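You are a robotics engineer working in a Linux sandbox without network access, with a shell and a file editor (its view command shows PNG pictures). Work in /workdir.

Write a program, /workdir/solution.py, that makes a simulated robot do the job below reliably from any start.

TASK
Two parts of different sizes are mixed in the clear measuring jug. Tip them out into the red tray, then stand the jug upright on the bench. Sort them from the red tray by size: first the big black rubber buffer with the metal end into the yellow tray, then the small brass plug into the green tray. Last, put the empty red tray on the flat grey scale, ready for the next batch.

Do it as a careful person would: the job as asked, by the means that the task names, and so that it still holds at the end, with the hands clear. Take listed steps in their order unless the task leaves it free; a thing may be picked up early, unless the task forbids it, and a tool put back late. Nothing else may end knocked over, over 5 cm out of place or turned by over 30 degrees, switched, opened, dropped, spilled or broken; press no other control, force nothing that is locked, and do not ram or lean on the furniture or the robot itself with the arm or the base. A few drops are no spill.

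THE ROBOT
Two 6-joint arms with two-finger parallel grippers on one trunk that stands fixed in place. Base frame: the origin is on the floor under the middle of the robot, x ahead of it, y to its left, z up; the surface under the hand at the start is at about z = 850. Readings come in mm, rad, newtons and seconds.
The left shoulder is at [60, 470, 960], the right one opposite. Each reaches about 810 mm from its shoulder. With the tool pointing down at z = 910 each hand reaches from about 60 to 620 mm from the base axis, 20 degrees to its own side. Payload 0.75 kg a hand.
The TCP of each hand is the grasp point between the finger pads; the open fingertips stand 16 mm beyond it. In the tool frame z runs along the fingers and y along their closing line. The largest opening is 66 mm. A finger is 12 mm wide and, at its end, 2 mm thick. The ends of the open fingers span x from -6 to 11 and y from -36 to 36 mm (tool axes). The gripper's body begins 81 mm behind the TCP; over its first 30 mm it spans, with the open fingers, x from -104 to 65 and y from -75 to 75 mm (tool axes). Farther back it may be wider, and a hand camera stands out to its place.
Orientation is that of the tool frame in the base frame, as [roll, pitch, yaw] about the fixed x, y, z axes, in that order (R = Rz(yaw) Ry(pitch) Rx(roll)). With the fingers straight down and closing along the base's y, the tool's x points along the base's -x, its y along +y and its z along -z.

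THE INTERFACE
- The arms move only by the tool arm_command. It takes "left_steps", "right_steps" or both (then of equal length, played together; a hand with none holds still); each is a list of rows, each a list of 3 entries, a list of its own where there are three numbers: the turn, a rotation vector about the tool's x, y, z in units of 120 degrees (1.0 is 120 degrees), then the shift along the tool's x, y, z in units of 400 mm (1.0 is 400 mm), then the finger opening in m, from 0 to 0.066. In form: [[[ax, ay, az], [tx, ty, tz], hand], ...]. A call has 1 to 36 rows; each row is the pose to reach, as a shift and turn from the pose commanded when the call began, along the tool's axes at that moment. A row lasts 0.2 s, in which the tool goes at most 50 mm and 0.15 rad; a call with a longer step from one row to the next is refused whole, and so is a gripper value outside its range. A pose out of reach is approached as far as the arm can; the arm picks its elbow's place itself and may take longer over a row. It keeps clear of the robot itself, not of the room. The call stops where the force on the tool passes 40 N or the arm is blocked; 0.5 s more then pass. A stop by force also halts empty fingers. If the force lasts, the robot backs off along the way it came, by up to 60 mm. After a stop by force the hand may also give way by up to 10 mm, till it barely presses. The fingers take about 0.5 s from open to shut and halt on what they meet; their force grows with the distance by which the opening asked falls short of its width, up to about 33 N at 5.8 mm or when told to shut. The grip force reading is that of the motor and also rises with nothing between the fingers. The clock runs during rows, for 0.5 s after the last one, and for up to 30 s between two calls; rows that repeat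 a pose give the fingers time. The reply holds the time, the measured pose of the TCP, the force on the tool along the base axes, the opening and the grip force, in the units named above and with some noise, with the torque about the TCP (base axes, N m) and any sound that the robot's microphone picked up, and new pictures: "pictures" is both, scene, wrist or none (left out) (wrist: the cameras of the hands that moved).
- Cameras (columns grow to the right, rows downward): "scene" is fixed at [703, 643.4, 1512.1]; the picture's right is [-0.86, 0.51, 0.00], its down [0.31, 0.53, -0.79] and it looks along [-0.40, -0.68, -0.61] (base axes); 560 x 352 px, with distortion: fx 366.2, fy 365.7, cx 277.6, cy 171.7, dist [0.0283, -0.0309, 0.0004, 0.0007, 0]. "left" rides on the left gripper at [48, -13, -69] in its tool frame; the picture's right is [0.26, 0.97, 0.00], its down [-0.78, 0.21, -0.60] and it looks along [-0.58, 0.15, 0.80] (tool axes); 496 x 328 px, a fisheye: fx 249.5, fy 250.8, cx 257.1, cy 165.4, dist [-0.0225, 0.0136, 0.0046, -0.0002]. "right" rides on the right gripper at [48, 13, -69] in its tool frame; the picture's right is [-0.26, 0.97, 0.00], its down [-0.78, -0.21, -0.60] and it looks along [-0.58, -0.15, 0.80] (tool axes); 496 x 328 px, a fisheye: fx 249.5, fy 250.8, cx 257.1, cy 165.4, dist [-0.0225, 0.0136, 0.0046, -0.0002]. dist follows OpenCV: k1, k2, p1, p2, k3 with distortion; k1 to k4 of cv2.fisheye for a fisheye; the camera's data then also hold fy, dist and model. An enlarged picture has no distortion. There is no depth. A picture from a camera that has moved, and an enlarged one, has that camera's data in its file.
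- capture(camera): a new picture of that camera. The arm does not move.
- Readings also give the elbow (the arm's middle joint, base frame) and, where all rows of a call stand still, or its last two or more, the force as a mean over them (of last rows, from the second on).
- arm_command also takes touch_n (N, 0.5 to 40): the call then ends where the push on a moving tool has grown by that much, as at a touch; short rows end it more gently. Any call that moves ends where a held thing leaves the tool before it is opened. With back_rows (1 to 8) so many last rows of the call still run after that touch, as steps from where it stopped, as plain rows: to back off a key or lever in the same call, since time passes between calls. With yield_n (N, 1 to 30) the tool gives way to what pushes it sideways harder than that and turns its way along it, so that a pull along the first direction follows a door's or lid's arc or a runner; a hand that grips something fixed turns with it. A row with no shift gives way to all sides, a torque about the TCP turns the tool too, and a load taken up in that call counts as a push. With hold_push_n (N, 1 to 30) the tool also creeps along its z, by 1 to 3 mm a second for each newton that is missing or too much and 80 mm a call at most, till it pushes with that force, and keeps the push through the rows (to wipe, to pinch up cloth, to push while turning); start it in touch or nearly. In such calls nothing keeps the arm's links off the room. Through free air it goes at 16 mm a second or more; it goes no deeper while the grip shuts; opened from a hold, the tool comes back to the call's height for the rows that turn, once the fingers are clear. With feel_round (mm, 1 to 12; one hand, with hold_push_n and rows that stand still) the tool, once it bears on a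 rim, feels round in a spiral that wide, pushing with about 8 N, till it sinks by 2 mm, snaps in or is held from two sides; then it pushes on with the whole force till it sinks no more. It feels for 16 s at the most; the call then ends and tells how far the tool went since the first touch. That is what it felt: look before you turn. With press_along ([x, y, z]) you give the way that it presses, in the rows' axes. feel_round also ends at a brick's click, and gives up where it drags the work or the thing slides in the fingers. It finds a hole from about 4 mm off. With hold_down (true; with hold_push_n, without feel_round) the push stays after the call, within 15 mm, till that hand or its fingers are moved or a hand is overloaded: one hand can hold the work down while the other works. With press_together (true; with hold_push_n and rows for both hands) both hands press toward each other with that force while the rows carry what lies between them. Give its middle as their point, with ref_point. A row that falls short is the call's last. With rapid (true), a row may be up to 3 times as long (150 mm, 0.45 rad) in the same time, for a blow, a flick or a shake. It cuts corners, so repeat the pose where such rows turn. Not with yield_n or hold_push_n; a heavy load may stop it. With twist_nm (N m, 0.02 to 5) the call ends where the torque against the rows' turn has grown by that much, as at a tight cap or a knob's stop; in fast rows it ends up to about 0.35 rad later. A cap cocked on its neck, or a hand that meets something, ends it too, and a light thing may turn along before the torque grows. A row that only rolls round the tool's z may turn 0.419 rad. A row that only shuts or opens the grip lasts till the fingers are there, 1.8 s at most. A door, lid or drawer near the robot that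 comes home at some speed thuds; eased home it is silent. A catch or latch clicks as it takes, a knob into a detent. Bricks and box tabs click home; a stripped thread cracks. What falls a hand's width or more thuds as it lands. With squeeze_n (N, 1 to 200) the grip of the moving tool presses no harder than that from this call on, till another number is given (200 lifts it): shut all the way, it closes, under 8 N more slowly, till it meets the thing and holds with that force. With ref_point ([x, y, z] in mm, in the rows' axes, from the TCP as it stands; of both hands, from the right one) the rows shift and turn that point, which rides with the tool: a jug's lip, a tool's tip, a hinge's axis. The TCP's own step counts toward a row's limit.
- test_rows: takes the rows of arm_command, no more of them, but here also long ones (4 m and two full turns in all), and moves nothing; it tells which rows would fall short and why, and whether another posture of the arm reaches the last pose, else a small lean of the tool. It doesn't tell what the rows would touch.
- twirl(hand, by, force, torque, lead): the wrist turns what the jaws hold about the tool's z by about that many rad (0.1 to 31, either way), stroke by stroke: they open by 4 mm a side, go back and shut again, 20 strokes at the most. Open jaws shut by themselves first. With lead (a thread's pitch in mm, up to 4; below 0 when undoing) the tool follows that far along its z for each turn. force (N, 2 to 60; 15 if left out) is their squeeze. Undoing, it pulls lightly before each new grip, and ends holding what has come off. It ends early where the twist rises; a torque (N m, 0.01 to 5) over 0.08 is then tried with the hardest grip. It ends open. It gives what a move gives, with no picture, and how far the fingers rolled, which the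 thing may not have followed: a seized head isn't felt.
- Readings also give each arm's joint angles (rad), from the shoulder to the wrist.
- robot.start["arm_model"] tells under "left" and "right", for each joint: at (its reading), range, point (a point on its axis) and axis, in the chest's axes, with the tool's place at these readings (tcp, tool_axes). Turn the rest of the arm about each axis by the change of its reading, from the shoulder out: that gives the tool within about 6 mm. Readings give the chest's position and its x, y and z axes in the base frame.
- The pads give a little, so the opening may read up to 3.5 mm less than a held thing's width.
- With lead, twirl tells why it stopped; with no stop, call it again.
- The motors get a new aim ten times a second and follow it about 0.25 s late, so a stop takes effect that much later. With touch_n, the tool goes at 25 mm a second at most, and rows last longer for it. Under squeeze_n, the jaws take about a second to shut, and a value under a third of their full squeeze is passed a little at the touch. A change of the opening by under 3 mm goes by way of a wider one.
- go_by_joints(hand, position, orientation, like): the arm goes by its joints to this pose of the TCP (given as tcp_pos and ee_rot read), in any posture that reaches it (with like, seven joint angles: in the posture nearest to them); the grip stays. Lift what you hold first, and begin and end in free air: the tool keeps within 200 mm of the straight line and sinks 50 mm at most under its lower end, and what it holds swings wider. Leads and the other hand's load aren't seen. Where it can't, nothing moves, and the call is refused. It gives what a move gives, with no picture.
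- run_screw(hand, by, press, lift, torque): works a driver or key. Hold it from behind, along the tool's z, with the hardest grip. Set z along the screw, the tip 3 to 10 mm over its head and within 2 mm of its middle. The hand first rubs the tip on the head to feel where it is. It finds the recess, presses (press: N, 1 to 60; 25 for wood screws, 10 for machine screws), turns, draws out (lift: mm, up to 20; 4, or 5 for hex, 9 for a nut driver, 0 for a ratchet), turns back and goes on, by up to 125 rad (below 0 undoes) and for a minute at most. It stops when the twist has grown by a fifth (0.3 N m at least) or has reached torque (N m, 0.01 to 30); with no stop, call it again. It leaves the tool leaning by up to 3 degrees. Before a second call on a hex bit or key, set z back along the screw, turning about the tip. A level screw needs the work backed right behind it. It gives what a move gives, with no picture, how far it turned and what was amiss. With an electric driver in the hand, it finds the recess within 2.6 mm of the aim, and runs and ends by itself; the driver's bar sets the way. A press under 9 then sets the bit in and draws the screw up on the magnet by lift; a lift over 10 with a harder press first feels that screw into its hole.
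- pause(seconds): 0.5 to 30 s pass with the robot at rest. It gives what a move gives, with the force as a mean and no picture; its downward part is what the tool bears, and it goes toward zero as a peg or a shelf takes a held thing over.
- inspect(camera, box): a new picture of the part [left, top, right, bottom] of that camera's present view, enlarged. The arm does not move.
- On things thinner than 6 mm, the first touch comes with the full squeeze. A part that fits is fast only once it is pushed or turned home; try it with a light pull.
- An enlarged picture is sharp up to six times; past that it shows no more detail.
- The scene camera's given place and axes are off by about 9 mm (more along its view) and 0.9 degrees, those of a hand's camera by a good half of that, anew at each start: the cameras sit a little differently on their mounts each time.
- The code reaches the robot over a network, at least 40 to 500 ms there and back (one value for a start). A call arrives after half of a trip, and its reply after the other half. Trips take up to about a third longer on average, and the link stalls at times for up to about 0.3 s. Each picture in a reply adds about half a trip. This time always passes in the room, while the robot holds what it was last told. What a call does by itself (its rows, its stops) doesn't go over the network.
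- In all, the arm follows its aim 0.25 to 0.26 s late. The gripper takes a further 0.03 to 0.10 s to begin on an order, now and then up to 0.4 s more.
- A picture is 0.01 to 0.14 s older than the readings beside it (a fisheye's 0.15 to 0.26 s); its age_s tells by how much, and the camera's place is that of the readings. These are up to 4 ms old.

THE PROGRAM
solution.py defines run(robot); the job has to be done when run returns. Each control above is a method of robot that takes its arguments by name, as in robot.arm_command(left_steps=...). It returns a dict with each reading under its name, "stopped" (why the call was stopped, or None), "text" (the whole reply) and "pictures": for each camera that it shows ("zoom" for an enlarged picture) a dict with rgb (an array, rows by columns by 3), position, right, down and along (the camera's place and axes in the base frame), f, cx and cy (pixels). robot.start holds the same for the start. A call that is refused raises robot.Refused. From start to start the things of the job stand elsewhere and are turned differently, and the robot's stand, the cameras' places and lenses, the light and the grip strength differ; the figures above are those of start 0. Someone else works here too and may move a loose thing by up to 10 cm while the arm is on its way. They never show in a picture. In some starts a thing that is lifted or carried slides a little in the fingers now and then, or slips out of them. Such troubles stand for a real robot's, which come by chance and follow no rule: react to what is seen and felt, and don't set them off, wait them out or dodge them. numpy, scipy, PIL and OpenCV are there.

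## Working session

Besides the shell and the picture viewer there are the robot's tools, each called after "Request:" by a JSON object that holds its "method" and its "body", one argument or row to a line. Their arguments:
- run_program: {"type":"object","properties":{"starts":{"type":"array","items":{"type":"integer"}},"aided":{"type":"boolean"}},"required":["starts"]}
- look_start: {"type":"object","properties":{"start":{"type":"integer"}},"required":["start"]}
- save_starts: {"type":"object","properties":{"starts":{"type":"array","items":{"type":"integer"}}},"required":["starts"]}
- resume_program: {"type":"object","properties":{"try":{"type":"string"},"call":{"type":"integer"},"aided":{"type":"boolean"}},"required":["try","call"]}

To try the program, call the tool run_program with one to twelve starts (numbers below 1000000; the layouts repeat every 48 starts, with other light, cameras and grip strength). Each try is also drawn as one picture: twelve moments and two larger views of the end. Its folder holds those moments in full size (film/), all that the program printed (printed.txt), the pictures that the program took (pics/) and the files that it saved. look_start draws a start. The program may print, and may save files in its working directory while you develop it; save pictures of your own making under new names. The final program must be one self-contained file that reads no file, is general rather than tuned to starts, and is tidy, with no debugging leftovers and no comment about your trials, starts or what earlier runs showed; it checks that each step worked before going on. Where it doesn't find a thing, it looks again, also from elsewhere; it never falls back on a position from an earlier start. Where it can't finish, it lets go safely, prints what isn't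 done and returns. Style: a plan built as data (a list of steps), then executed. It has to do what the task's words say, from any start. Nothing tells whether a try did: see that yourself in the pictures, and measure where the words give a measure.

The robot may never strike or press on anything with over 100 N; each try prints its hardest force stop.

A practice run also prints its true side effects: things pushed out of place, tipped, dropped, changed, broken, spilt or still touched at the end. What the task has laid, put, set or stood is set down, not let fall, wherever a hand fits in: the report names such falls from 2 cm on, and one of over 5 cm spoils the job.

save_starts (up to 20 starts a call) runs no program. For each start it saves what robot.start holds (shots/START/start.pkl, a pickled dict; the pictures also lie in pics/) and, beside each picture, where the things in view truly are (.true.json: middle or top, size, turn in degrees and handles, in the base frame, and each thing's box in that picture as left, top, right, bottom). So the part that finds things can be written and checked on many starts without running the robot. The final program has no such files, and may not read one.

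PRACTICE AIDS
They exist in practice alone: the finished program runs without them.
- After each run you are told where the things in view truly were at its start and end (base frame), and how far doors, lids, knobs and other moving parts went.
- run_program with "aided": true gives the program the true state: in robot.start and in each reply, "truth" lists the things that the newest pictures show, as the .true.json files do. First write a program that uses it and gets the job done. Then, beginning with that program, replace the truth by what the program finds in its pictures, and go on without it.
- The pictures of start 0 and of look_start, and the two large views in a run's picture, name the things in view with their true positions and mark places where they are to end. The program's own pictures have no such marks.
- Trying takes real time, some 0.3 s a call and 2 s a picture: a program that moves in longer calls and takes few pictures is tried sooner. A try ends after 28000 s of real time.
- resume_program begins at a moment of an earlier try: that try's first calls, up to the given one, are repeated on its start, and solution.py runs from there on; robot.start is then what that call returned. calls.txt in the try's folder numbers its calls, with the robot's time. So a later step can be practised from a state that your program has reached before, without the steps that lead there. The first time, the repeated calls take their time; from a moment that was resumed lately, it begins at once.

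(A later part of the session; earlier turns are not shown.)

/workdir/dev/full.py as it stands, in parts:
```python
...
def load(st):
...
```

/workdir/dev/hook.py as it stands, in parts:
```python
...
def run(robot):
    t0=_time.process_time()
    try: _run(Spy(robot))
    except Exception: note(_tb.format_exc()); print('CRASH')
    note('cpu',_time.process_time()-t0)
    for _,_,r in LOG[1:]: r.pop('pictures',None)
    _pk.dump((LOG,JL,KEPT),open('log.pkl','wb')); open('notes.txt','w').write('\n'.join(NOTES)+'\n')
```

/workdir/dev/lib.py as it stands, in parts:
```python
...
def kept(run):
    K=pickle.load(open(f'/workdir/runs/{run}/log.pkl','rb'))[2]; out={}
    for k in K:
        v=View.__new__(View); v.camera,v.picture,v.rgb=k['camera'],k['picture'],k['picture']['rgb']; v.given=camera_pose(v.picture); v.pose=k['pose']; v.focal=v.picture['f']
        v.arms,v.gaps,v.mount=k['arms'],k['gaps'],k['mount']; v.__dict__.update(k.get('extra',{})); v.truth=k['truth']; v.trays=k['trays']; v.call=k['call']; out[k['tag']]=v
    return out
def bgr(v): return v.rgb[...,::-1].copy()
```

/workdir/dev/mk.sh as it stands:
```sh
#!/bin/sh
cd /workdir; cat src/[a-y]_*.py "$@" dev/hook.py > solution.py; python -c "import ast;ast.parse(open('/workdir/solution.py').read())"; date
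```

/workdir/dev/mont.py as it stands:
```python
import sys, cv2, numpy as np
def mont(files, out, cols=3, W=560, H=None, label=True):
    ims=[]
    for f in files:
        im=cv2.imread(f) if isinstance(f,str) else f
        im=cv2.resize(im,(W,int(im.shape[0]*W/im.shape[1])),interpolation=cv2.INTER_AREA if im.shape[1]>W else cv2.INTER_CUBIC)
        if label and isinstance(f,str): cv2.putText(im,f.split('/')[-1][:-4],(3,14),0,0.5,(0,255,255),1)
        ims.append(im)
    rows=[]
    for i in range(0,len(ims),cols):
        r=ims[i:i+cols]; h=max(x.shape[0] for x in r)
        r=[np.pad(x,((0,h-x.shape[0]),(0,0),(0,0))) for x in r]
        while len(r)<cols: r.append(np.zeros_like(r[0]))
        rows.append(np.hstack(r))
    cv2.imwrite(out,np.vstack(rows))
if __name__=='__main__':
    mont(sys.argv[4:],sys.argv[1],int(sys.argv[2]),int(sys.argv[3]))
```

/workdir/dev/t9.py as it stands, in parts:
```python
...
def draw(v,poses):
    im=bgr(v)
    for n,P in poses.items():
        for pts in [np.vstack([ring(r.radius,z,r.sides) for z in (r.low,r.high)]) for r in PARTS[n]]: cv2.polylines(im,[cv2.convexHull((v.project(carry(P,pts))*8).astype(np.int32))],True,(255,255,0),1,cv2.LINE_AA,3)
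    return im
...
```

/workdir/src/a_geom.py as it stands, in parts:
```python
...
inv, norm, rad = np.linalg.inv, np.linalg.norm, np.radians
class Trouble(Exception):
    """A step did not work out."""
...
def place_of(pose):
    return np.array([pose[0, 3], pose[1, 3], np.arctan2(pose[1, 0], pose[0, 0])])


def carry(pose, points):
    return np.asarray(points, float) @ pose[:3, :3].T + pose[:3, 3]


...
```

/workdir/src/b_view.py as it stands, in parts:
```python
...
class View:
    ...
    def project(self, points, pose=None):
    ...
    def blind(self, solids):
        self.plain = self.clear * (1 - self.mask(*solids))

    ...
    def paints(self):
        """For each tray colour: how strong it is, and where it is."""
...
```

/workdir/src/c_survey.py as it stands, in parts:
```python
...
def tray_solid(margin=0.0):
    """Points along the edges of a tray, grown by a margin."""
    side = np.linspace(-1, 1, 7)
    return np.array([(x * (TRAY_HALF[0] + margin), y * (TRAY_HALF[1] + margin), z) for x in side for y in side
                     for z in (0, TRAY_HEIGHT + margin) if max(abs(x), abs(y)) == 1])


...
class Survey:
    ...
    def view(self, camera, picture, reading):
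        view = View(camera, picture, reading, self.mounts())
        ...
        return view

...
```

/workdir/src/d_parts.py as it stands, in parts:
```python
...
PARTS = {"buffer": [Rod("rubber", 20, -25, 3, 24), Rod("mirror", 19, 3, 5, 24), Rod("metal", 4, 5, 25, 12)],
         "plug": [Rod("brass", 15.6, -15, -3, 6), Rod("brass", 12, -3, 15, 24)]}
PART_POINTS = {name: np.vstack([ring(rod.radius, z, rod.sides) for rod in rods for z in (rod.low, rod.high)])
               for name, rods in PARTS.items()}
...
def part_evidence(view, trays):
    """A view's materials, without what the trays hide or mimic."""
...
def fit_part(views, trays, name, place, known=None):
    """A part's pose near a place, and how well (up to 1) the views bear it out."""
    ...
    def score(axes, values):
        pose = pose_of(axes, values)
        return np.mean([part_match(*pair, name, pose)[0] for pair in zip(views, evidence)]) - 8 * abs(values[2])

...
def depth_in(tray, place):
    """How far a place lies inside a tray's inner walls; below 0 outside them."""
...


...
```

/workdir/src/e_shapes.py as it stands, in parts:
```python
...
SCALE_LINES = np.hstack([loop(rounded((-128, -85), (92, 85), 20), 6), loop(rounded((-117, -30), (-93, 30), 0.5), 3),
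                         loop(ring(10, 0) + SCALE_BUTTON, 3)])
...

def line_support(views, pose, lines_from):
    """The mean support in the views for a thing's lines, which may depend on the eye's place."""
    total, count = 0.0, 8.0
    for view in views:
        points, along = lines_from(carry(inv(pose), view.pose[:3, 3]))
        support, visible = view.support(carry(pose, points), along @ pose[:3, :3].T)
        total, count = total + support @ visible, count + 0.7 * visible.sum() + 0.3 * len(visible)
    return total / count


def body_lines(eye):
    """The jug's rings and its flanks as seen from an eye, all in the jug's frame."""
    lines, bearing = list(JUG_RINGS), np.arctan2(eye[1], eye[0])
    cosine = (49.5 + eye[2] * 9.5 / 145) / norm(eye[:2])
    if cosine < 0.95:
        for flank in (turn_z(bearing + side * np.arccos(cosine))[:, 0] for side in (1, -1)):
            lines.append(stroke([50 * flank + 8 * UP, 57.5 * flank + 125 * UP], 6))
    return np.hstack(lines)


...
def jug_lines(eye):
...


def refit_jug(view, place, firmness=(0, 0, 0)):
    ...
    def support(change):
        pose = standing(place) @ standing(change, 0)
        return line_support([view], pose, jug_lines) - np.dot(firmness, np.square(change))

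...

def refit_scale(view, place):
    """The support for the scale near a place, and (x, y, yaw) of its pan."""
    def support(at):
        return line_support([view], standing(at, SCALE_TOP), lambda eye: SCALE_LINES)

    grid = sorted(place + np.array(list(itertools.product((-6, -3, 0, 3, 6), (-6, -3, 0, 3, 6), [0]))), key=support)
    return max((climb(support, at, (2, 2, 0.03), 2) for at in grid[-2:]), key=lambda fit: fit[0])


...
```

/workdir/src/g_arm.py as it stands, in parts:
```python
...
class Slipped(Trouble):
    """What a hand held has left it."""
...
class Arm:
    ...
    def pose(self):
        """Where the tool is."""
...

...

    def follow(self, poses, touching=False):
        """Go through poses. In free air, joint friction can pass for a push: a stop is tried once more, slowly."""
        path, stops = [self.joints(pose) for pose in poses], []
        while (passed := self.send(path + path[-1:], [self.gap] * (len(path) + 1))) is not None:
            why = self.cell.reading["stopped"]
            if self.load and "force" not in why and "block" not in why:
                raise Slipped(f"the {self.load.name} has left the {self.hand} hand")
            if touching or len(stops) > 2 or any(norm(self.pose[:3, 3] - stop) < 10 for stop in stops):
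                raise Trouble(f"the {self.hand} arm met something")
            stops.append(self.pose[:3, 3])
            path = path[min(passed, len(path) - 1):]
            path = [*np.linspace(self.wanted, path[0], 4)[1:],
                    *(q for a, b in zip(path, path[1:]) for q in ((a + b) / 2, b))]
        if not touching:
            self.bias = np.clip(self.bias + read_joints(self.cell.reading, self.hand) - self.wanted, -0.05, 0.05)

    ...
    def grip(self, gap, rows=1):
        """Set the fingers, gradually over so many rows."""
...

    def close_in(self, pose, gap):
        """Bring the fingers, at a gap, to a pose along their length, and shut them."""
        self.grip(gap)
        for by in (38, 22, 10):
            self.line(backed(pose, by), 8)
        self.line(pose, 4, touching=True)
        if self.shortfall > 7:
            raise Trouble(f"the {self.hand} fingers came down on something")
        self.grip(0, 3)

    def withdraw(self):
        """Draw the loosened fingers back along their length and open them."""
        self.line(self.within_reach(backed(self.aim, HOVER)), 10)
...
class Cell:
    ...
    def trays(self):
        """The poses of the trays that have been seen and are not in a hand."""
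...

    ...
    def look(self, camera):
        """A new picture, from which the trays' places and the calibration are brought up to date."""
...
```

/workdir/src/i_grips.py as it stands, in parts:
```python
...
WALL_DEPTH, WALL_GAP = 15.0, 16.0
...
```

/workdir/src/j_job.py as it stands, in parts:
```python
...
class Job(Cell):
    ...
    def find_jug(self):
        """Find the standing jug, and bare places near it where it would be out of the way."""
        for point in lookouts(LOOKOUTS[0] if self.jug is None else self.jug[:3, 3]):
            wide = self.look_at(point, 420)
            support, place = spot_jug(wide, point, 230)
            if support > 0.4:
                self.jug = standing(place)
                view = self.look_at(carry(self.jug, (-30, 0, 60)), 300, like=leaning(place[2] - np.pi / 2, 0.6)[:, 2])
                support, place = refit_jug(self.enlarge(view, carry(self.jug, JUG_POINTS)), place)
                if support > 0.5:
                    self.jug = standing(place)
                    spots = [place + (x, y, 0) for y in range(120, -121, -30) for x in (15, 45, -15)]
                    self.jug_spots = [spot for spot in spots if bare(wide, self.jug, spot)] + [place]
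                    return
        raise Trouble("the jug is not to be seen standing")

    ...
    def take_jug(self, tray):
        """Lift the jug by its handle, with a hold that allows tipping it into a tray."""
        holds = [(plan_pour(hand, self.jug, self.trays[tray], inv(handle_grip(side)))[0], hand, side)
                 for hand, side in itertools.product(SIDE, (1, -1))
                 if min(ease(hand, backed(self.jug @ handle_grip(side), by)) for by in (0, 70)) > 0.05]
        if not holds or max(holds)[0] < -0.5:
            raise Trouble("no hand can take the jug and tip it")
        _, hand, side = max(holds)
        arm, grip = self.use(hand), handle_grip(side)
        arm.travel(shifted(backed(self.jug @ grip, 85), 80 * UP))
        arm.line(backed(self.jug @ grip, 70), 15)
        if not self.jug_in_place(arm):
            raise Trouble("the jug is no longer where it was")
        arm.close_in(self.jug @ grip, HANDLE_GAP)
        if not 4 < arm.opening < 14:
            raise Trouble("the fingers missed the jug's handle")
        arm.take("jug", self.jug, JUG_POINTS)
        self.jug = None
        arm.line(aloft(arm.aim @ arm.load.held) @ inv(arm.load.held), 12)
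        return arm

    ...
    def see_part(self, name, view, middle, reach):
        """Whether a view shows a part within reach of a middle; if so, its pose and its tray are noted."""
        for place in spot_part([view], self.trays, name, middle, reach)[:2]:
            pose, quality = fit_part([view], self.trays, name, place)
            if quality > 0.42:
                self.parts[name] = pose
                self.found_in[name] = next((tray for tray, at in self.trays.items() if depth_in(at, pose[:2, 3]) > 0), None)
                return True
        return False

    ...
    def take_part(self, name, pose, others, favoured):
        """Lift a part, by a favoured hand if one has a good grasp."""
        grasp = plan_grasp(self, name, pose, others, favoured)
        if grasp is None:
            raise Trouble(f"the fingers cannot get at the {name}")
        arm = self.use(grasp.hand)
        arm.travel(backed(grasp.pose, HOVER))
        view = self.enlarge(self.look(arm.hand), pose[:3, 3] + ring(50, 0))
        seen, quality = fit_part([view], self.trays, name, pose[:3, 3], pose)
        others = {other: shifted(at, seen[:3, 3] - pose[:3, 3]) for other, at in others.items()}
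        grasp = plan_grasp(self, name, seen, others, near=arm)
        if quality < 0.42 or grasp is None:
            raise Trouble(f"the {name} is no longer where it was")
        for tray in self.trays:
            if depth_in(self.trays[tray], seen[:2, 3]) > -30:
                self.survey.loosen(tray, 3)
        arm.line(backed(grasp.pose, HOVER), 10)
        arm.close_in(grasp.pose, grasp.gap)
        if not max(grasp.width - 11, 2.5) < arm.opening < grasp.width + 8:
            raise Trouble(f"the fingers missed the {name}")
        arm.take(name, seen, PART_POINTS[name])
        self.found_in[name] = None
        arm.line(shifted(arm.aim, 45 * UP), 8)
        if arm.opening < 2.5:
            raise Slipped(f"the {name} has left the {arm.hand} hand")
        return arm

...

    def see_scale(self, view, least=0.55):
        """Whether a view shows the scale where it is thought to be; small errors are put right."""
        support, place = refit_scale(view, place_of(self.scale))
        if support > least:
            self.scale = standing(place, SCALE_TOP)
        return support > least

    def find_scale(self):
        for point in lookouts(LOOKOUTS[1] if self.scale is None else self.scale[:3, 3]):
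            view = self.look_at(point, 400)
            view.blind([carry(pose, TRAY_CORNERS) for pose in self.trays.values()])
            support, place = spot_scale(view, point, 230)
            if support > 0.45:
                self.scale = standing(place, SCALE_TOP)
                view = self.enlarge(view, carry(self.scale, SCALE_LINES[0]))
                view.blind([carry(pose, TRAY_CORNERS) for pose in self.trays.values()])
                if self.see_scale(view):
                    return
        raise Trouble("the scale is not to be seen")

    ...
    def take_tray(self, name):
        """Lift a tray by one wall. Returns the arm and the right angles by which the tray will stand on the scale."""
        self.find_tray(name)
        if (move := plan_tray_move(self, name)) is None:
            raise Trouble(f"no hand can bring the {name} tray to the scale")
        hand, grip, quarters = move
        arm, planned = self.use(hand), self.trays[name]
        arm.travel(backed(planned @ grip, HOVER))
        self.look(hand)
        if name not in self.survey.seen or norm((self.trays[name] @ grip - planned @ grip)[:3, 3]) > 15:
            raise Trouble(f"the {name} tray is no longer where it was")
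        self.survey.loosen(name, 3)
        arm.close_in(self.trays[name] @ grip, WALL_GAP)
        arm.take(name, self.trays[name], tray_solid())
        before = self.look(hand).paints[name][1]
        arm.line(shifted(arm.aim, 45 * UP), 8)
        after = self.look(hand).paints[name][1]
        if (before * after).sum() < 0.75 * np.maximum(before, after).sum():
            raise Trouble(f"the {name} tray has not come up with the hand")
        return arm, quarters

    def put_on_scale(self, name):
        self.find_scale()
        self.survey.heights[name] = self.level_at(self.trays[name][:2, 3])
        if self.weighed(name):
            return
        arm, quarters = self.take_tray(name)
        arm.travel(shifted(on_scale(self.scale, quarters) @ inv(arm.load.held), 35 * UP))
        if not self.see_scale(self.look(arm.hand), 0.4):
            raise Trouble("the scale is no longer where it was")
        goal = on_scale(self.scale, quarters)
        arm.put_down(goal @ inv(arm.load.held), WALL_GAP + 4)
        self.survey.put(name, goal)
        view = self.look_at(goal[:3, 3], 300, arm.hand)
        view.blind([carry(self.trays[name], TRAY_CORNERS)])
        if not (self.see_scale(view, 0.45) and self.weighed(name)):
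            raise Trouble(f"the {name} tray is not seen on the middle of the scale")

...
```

```bash
cd /workdir; cut -c1-200 runs/009_start6/notes.txt
```

```text
[0] == get_bearings
[3] look scene gy  red [0. 0. 0.]
[4] look left ry  red [ 302.1 -116.1  -13.6]
[5] look right gr  red [ 306.7 -113.3  -13.9]
[5] == pour red
[8] look left y  red [ 314.9 -111.1  -14.9]
[8] spot_jug (0.75 [288.  144.    1.6])
[10] look left g  red [ 315.9 -112.   -15. ]
[11] refit_jug 0.72 [288.8 145.5   1.6]
[15] look left gr  red [ 318.3 -112.4  -15.4]
[15] refit_jug 0.41 [292.6 144.2   1.6]
[20] follow left touch err [-0.6 -0.5  0.3]
[21] close_in left err [-0.6  1.1  0.6] gap 5.80
[24] look scene gry  red [ 316.3 -113.3  -15.7]
[26] look scene gry  red [ 316.1 -113.3  -15.5]
[28] look scene gry  red [ 315.9 -113.4  -15.6]
[30] look scene gry  red [ 315.7 -113.4  -15.6]
[32] look scene gry  red [ 315.5 -113.7  -15.7]
[34] look scene gry  red [359.7 -87.3 -12.8]
[36] look scene gry  red [359.6 -88.  -12.8]
[38] look scene gry  red [359.5 -88.  -12.8]
[42] look right gr  red [360.6 -87.7 -12.8]
[43] fit_part buffer 1 <[340.3 -46.  874. ] tilt90 yaw150> 0.84
[43] fit_part plug 1 <[425.1 -83.2 869.3] tilt1 yaw3> 0.89
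[43] == stand_jug red
[47] follow left touch err [ 0.3 -2.2  4.3]
[50] put_down left <[279.4 169.6 935. ] tilt120 yaw2>
[52] look left gry  red [360.8 -87.4 -12.7]
[52] refit_jug 0.52 [273.8 264.    1.6]
[53] == bring buffer red
[53] == bring plug red
[53] == bring buffer yellow
[56] look left r  red [360.  -87.3 -12.6]
[57] fit_part buffer 1 <[338.  -46.3 874. ] tilt90 yaw150> 0.79
[59] look left r  red [360.  -87.5 -12.6]
[60] fit_part buffer 2 <[338.3 -45.7 874. ] tilt90 yaw180> 0.79
[60] fit_part plug 2 <[423.5 -83.2 869. ] tilt0 yaw3> 0.85
[60] plan_grasp buffer (8.20 right <[338.9 -42.8 877.5] tilt180 yaw-103> 64.00 50.00)
[63] look right gry  red [359.7 -86.5 -12.7]
[64] fit_part buffer 1 <[338.3 -45.  874. ] tilt90 yaw180> 0.81
[64] plan_grasp buffer (7.09 right <[338.9 -42.  877.5] tilt180 yaw-103> 64.00 50.00)
[70] follow right touch err [ 1.5 -0.1  1.1]
[71] close_in right err [-0.1 -1.8  0.5] gap 48.90
[74] look right   red [359.7 -86.5 -12.7]
[75] look scene gry  red [356.2 -86.6 -12.9]
[78] follow right touch err [ 0.  -0.8  1. ]
[81] put_down right <[457.5  89.8 882.7] tilt143 yaw-89>
[82] look right y  red [352.8 -87.7 -13.3]
[82] fit_part buffer 1 <[461.1  89.7 874. ] tilt90 yaw150> 0.49
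[82] == bring plug green
[84] look right gr  red [356.5 -87.2 -12.9]
[85] fit_part plug 1 <[420.  -83.2 869. ] tilt0 yaw6> 0.85
[87] look right ry  red [358.7 -84.2 -13. ]
[88] fit_part plug 2 <[421.9 -80.6 870.1] tilt4 yaw3> 0.85
[88] plan_grasp plug (7.87 right <[419.4 -81.  889.5] tilt177 yaw-12> 38.00 24.00)
[90] look right ry  red [359.1 -83.6 -13.1]
[91] fit_part plug 1 <[422.9 -80.8 870.9] tilt8 yaw3> 0.94
[91] plan_grasp plug (6.68 right <[421.5 -80.9 890.2] tilt178 yaw-20> 38.00 24.00)
[97] follow right touch err [-2.1 -1.3 -3.9]
[98] close_in right err [-1.7  2.4  4.9] gap 22.40
[101] look right g  red [359.2 -83.5 -13.1]
[104] follow right touch err [0.2 1.  0.2]
[107] put_down right <[ 572.  -140.9  888.5] tilt158 yaw-86>
[108] look right g  red [359.2 -83.6 -13.1]
[108] fit_part plug 1 <[ 578.2 -139.4  872.6] tilt127 yaw-129> 0.69
[108] == put_on_scale red
[110] look right gr  red [359.6 -84.5 -13. ]
[110] spot_scale (0.71 [ 344.5 -305.    -0. ])
[111] refit_scale 0.82 [ 344.  -304.5   -0. ]
[113] look right ry  red [360.  -83.4 -13.1]
[113] plan_tray_move (right <[ -3.  -58.5  35.5] tilt180 yaw-0> 3)
[115] look right ry  red [360.2 -83.2 -13.1]
[120] follow right touch err [0.1 0.2 0.2]
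[121] close_in right err [-1.2 -0.2  1.7] gap 2.30
[122] look right   red [360.2 -83.2 -13.1]
[124] look right   red [360.2 -83.2 -13.1]
[125] STOPPED stopped in row 14 (right hand): the held thing left the tool; the commanded pose is now the measured one
[125] TROUBLE in follow the red has left the right hand
[125] FAILED the red has left the right hand
[125] == g True
[129] let_go
[129] == put_on_scale red
[131] look right gr  red [ 355.2 -223.6  -60.5]
[131] spot_scale (0.59 [ 345.5 -307.5    6.2])
[132] refit_scale 0.70 [ 344. -306.   -0.]
[134] look right gr  red [ 355.1 -223.4  -60.6]
[134] plan_tray_move (right <[ -3.  -58.5  35.5] tilt180 yaw-0> 3)
[136] look right gr  red [ 354.8 -223.6  -60.6]
[141] follow right touch err [-0.2  0.1  0.3]
[142] close_in right err [-0.2  0.2  0.1] gap 1.80
[143] look right   red [ 354.8 -223.6  -60.6]
[145] look right   red [ 354.8 -223.6  -60.6]
[147] look right   red [ 354.8 -223.6  -60.6]
[147] refit_scale 0.37 [ 345. -306.   -0.]
[147] FAILED the scale is no longer where it was
[147] == g False
[150] follow right touch err [-0.4  0.5 -0.7]
[153] put_down right <[ 302.1 -249.6  903.4] tilt180 yaw-60>
[153] let_go
[153] == put_on_scale red
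[155] look right gr  red [ 353.7 -223.5  -60.6]
[155] spot_scale (0.57 [ 345.  -309.     6.2])
[156] refit_scale 0.71 [ 344.  -305.5   -0. ]
[158] look right gr  red [ 353.6 -223.1  -60.6]
[158] plan_tray_move (right <[ -3.  -58.5  35.5] tilt180 yaw-0> 3)
[160] look right gr  red [ 353.4 -223.2  -60.6]
[165] follow right touch err [-0.5 -0.1  0.3]
[166] close_in right err [-0.1  1.2  1.4] gap 2.00
[167] look right   red [ 353.4 -223.2  -60.6]
[169] look right   red [ 353.4 -223.2  -60.6]
[171] look right   red [ 353.4 -223.2  -60.6]
[171] refit_scale 0.39 [ 344.5 -305.5   -0. ]
[171] FAILED the scale is no longer where it was
[171] == g False
[174] follow right touch err [-0.2  0.7  0.7]
[177] put_down right <[ 299.9 -249.9  902.1] tilt180 yaw-60>
[177] let_go
[177] == put_on_scale red
[179] look right gr  red [ 352.2 -223.5  -60.8]
[179] spot_scale (0.59 [ 345.  -309.     6.2])
[180] refit_scale 0.73 [ 343.5 -305.5   -0. ]
[182] look right gr  red [ 351.9 -223.2  -60.8]
[182] plan_tray_move (right <[ -3.  -58.5  35.5] tilt180 yaw-0> 3)
[184] look right gr  red [ 351.7 -223.1  -60.8]
[189] follow right touch err [-0.  -0.7 -0.4]
[190] close_in right err [0.9 1.  1.2] gap 2.30
[191] look right   red [ 351.7 -223.1  -60.8]
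[193] look right   red [ 351.7 -223.1  -60.8]
[195] look right   red [ 351.7 -223.1  -60.8]
[195] refit_scale 0.38 [ 344.5 -305.5   -0. ]
[195] FAILED the scale is no longer where it was
[195] == g False
[198] follow right touch err [0.7 0.8 0.5]
[201] put_down right <[ 298.7 -250.4  902.3] tilt180 yaw-61>
[201] let_go
[201] == put_on_scale red
[203] look right gr  red [ 351.3 -223.7  -60.6]
[203] spot_scale (0.59 [ 344.5 -310.     6.2])
[204] refit_scale 0.73 [ 343.5 -305.5   -0. ]
[206] look right gr  red [ 351.1 -223.3  -60.5]
[206] plan_tray_move (right <[ -3.  -58.5  35.5] tilt180 yaw-0> 3)
[208] look right gr  red [ 351.  -223.3  -60.5]
[213] follow right touch err [-0.1 -0.3  0.6]
[214] close_in right err [ 0.5 -0.2  0.9] gap 2.30
[215] look right   red [ 351.  -223.3  -60.5]
[217] look right   red [ 351.  -223.3  -60.5]
[217] FAILED the red tray has not come up with the hand
[217] == g False
[218] STOPPED stopped in row 1 (right hand): the held thing left the tool; the commanded pose is now the measured one
[218] TROUBLE in follow the red has left the right hand
[222] let_go
[222] == stand_clear
[223] cpu 121.79
```

View /workdir/runs/009_start6/film.png

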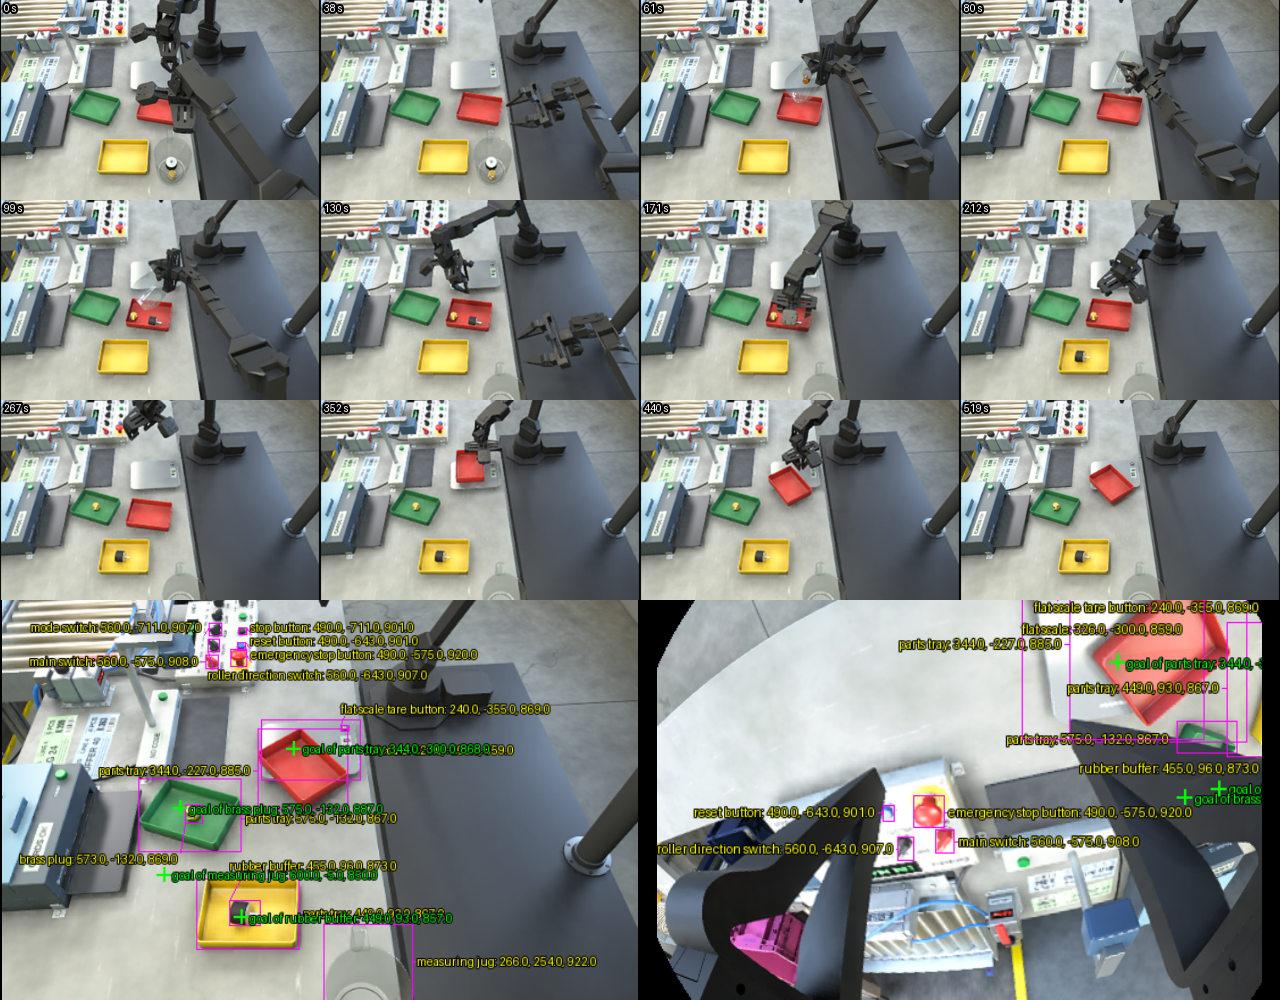

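```bash
cd /workdir/dev && cat > sh.py <<'E'
"""sh.py run tag... [-c cols] [-w W]: kept views with overlays"""
from lib import *
a=sys.argv[1:]; cols,W=3,520
if '-c' in a: i=a.index('-c'); cols=int(a[i+1]); del a[i:i+2]
if '-w' in a: i=a.index('-w'); W=int(a[i+1]); del a[i:i+2]
ims=[]
def dots(im,v,P,c):
    P=P[(P-v.pose[:3,3])@v.pose[:3,2]>5]
    for q in v.project(P).clip(-1e4,1e4): cv2.circle(im,tuple((q*8).astype(int)),8,c,-1,cv2.LINE_AA,3)
for t in a:
    if t[0] in '0123456789':
        K={k['tag']:k for k in pickle.load(open(f'/workdir/runs/{t}/log.pkl','rb'))[2]}; V=kept(t); run=t; continue
    v,k=V[t],K[t]; im=bgr(v)
    for n,T in {**k['trays'],**{n:p for n,p in k['loads'].items() if n in k['trays']}}.items(): dots(im,v,carry(T,tray_solid()[1::2]),(255,255,255))
    if k['scale'] is not None: dots(im,v,carry(k['scale'],SCALE_LINES[0][::2]),(255,0,255))
    J=k['loads'].get('jug',k['jug'])
    if J is not None: dots(im,v,carry(J,jug_lines(carry(inv(J),v.pose[:3,3]))[0][::2]),(255,0,255))
    for n,p in k['loads'].items():
        if n in PARTS: dots(im,v,carry(p,PART_POINTS[n]),(255,255,0))
    cv2.putText(im,run[4:]+' '+t,(5,18),0,0.6,(0,255,255),2); ims.append(im)
mont(ims,'m.png',cols,W)
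E
python sh.py 009_start6 w115 w122 w124 w143 w145 w147 w215 w217 w131
python - <<'E'
from lib import *
LOG,JL,K=pickle.load(open('/workdir/runs/009_start6/log.pkl','rb'))
for c in (121,122,123,124,125,126,127,128,129,143,144,145,147,214,216,217,218):
    r=LOG[c][2]; print(c,LOG[c][0],r.get('clock'),r.get('right_tcp_pos'),r.get('right_finger_gap'),r.get('right_grip_force'),[ (t['centre'],t['tilt']) for t in r.get('truth',[]) if t['name']=='parts tray' and t['centre'][0]<400])
print(LOG[125][2]['text'][-500:])
E
```

```text
121 arm_command 294.4 [338.3, -132.9, 883.4] 2.3 24.5 [([355.0, -80.0, 867.0], 0)]
122 capture None None None None [([355.0, -80.0, 867.0], 0)]
123 arm_command 298.0 [337.8, -134.3, 925.1] 2.3 25.1 [([354.0, -82.0, 908.0], 1)]
124 capture None None None None [([354.0, -82.0, 908.0], 1)]
125 arm_command 302.7 [285.4, -292.5, 938.3] 0.0 17.8 [([353.0, -219.0, 885.0], 0)]
126 arm_command 304.6 [285.0, -291.3, 938.5] 9.3 0.0 [([353.0, -219.0, 885.0], 0)]
127 arm_command 307.1 [286.0, -291.2, 990.3] 9.3 0.1 [([353.0, -219.0, 885.0], 0)]
128 arm_command 308.7 [286.4, -291.9, 993.5] 65.9 0.0 [([353.0, -219.0, 885.0], 0)]
129 arm_command 310.4 [286.8, -292.2, 1054.6] 65.9 0.0 [([353.0, -219.0, 885.0], 0)]
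143 capture None None None None [([353.0, -219.0, 885.0], 0)]
144 arm_command 348.8 [300.6, -245.0, 944.4] 1.8 25.3 [([352.0, -220.0, 926.0], 1)]
145 capture None None None None [([352.0, -220.0, 926.0], 1)]
147 capture None None None None [([345.0, -301.0, 921.0], 1)]
214 arm_command 499.8 [298.5, -243.8, 902.4] 2.3 25.5 [([350.0, -218.0, 885.0], 0)]
216 arm_command 503.1 [297.7, -245.3, 944.5] 0.1 19.5 [([344.0, -227.0, 885.0], 0)]
217 capture None None None None [([344.0, -227.0, 885.0], 0)]
218 arm_command 505.2 [297.8, -244.9, 945.1] 0.1 19.4 [([344.0, -227.0, 885.0], 0)]
1]
right_mean force: [9.34, 9.03, 2.29]
right_wrist_torque: [0.15, -0.18, -0.04]
right_finger_gap: 0.0
right_grip_force: 17.8
right_joint angles: [0.682, -0.157, 0.0, 2.168, -0.026, 1.112, -1.014]
right_elbow: [68.0, -462.9, 1265.8]
right joints allow a turn about the tool's z of: [4.014, -1.92]
chest position: [-0.1, 0.1, 959.7]
chest axes: [[1.0, 0.0, 0.0], [0.0, 1.0, 0.0], [0.0, 0.0, 1.0]]
stopped in row 14 (right hand): the held thing left the tool; the commanded pose is now the measured one
```

View /workdir/dev/m.png

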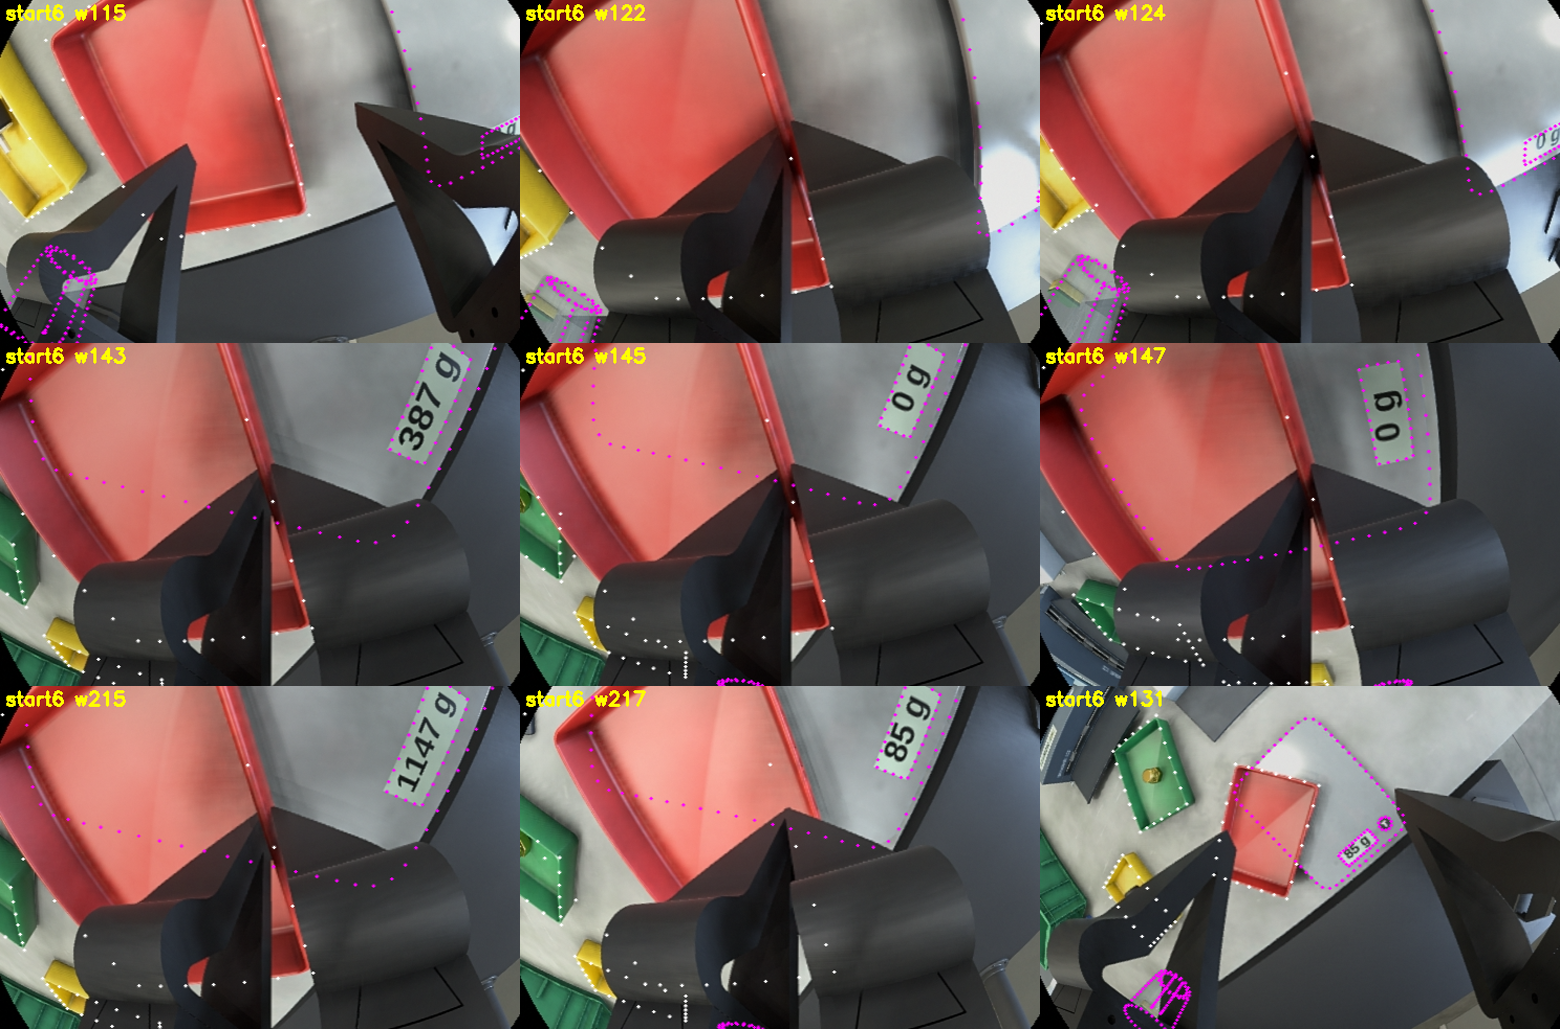

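```bash
cd /workdir/dev && cat > t20.py <<'E'
from lib import *
run='009_start6'
K={k['tag']:k for k in pickle.load(open(f'/workdir/runs/{run}/log.pkl','rb'))[2]}; V=kept(run)
for t in ('w147','w171','w195'):
    v,k=V[t],K[t]; v.blind([carry(k['loads']['red'],tray_solid())]); p=place_of(k['scale'])
    print(t,[round(refit_scale(v,p+d)[0],2) for d in ([0,0,0],[20,0,0],[0,20,0],[-20,0,0],[0,-20,0],[50,0,0],[0,50,0],[-50,0,0],[0,-50,0],[60,60,0])])
from t9 import draw
ims=[]
for t,n in (('w82','buffer'),('w108','plug'),('z64','buffer'),('z91','plug')):
    v,k=V[t],K[t]; tr=[x for x in v.truth if x['name'].endswith(n)][0]
    P,q=fit_part([v],k['trays'],n,np.array(tr['centre'])); print(t,q,P[:3,3],tr['centre'],tr['tilt'])
    e=part_evidence(v,k['trays'])[PARTS[n][0].material]
    ims+=[draw(v,{n:P}),cv2.cvtColor((e*127+128).astype(np.uint8),cv2.COLOR_GRAY2BGR)]
mont(ims,'m.png',4,400)
E
python t20.py
```

```text
w147 [np.float64(0.37), np.float64(0.14), np.float64(0.29), np.float64(0.25), np.float64(0.26), np.float64(0.25), np.float64(0.17), np.float64(0.18), np.float64(0.17), np.float64(0.07)]
w171 [np.float64(0.39), np.float64(0.15), np.float64(0.3), np.float64(0.25), np.float64(0.28), np.float64(0.17), np.float64(0.17), np.float64(0.18), np.float64(0.18), np.float64(0.08)]
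w195 [np.float64(0.38), np.float64(0.16), np.float64(0.28), np.float64(0.25), np.float64(0.27), np.float64(0.26), np.float64(0.15), np.float64(0.18), np.float64(0.16), np.float64(0.1)]
w82 0.4957295315572763 [460.75  89.75 874.  ] [455.0, 96.0, 873.0] 90
w108 0.7003219078785979 [ 577.75 -139.5   872.84] [573.0, -132.0, 869.0] 0
z64 0.8113282800663271 [338.25 -44.75 874.  ] [334.0, -39.0, 874.0] 90
z91 0.9476522722619811 [423.   -81.   870.88] [418.0, -75.0, 869.0] 0
```

View /workdir/dev/m.png

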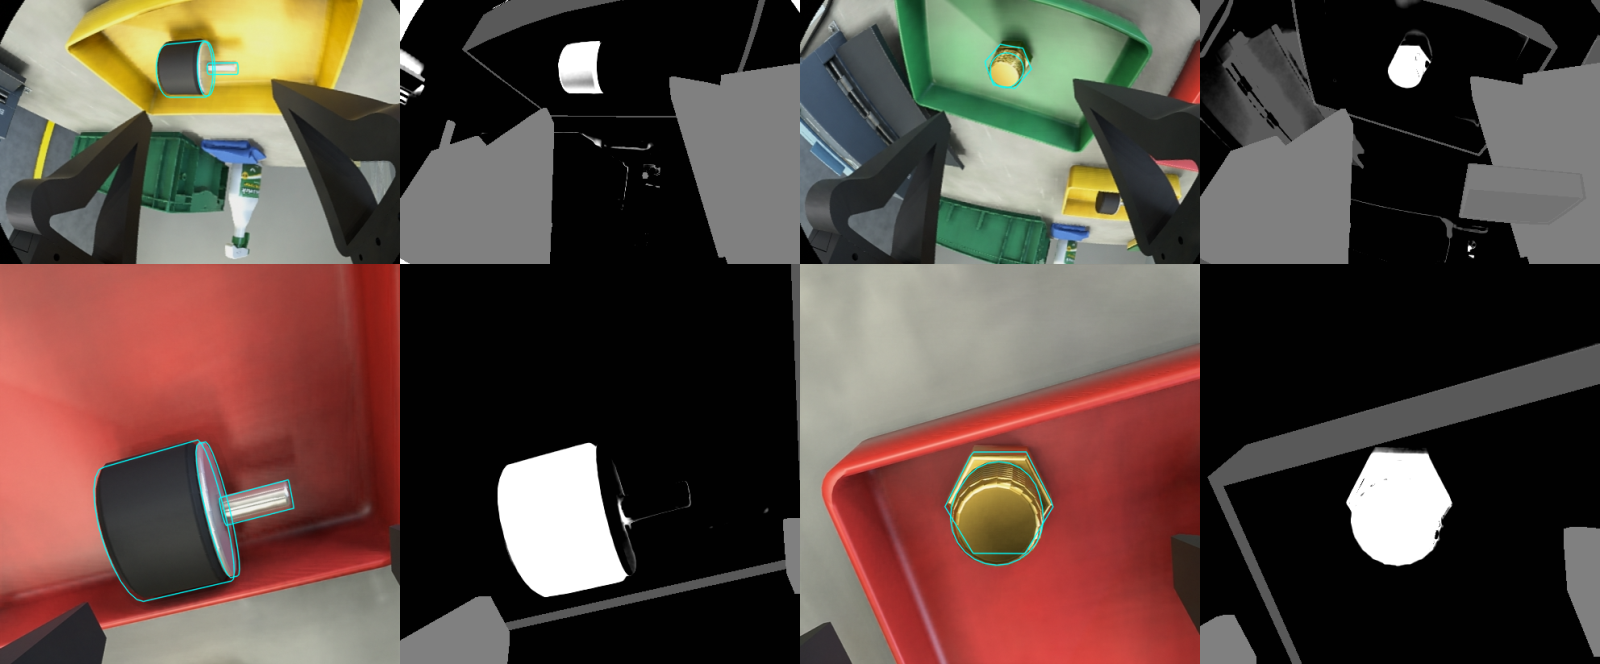

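```bash
cd /workdir && python - <<'E'
def sub(p,*pairs):
    s=open(p).read()
    for a,b in pairs:
        assert a in s,(p,a); s=s.replace(a,b)
    open(p,'w').write(s)
open('dev/ed.py','w').write('''def sub(p,*pairs):
    p='/workdir/src/'+p; s=open(p).read()
    for a,b in pairs:
        assert a in s,(p,a); s=s.replace(a,b)
    open(p,'w').write(s)
def cut(p,a,b,new):
    p='/workdir/src/'+p; s=open(p).read(); i=s.index(a); j=s.index(b,i) if b else len(s)
    open(p,'w').write(s[:i]+new+s[j:])
''')
E
cd dev; python - <<'E'
from ed import *
sub('d_parts.py',("zip(views, evidence)]) - 8 * abs(values[2])","zip(views, evidence)]) - 8 * pose[2, 3]"))
cut('e_shapes.py','def line_support','def body_lines','''def line_support(view, pose, lines_from, unseen=0.3):
    """The mean support for a thing's lines, which may depend on the eye's place; unseen ones count a little against it."""
    points, along = lines_from(carry(inv(pose), view.pose[:3, 3]))
    support, visible = view.support(carry(pose, points), along @ pose[:3, :3].T)
    return support @ visible / (8 + visible.sum() + unseen * (1 - visible).sum())


''')
sub('e_shapes.py',("line_support([view],","line_support(view,"),("def refit_scale(view, place):","def refit_scale(view, place, unseen=0.3):"),("lambda eye: SCALE_LINES)","lambda eye: SCALE_LINES, unseen)"))
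E
sed -i 's/refit_scale(v,p+d)\[0\],2)/float(refit_scale(v,p+d,0)[0]),2)/' t20.py; python t20.py
```

```text
w147 [0.63, 0.23, 0.48, 0.41, 0.44, 0.35, 0.28, 0.27, 0.35, 0.23]
w171 [0.66, 0.25, 0.52, 0.42, 0.48, 0.33, 0.28, 0.27, 0.38, 0.26]
w195 [0.64, 0.26, 0.47, 0.43, 0.45, 0.3, 0.25, 0.28, 0.34, 0.3]
w82 0.4957295315572763 [460.75  89.75 874.  ] [455.0, 96.0, 873.0] 90
w108 0.6047130174667905 [ 580. -137.  869.] [573.0, -132.0, 869.0] 0
z64 0.8113282800663271 [338.25 -44.75 874.  ] [334.0, -39.0, 874.0] 90
z91 0.9217231857584328 [423.   -81.   870.51] [418.0, -75.0, 869.0] 0
```

```bash
cd /workdir/dev; python - <<'E'
from ed import *
sub('g_arm.py',('''            why = self.cell.reading["stopped"]
            if self.load and "force" not in why and "block" not in why:
                raise Slipped(f"the {self.load.name} has left the {self.hand} hand")
''','''            self.feel_load()
'''),('''        if not touching:
            self.bias''','''        self.feel_load()
        if not touching:
            self.bias'''),('''    def follow(self''','''    def feel_load(self):
        if self.load and (self.opening < 0.8 or "left the tool" in (self.cell.reading["stopped"] or "")):
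            raise Slipped(f"it slipped from the {self.hand} hand")

    def follow(self'''),('''    def close_in(self, pose, gap):
        """Bring the fingers, at a gap, to a pose along their length, and shut them."""''','''    def close_in(self, pose, gap, least, most):
        """Bring the fingers, at a gap, to a pose along their length, and shut them on something so wide."""'''),
('''        self.grip(0, 3)
''','''        self.grip(0, 3)
        if not least < self.opening < most:
            raise Trouble(f"the {self.hand} fingers missed their hold")
'''))
sub('j_job.py',('''HANDLE_GAP)
        if not 4 < arm.opening < 14:
            raise Trouble("the fingers missed the jug's handle")
''','''HANDLE_GAP, 3, 14)
'''),('''grasp.gap)
        if not max(grasp.width - 11, 2.5) < arm.opening < grasp.width + 8:
            raise Trouble(f"the fingers missed the {name}")
''','''grasp.gap, max(grasp.width - 11, 3), grasp.width + 8)
'''),('''        if arm.opening < 2.5:
            raise Slipped(f"the {name} has left the {arm.hand} hand")
''',''),('''@ grip, WALL_GAP)
''','''@ grip, WALL_GAP, 0.8, 6)
'''),('''        before = self.look(hand).paints[name][1]
''',''),('''        after = self.look(hand).paints[name][1]
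        if (before * after).sum() < 0.75 * np.maximum(before, after).sum():
            raise Trouble(f"the {name} tray has not come up with the hand")
''',''),('''view, least=0.55):''','''view, least):'''),("refit_scale(view, place_of(self.scale))","refit_scale(view, place_of(self.scale), 0)"),
("if self.see_scale(view):","if self.see_scale(view, 0.6):"),("self.look(arm.hand), 0.4):","self.look(arm.hand), 0.42):"),("see_scale(view, 0.45)","see_scale(view, 0.5)"),
("for x in (15, 45, -15)]","for x in (15, 45)]"),
('''            if quality > 0.42:
                self.parts[name] = pose
                self.found_in[name] = next((tray for tray, at in self.trays.items() if depth_in(at, pose[:2, 3]) > 0), None)
                return True
''','''            tray = next((tray for tray, at in self.trays.items() if depth_in(at, pose[:2, 3]) > 0), None)
            if quality > (0.3 if tray else 0.42):
                self.parts[name], self.found_in[name] = pose, tray
                return True
'''))
E
sed -i 's/lambda r,a,p,g:(a.hand,.err./lambda r,a,p,*g:(a.hand,"err"/' hook.py; sh mk.sh
```

```text
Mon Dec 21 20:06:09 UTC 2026
```

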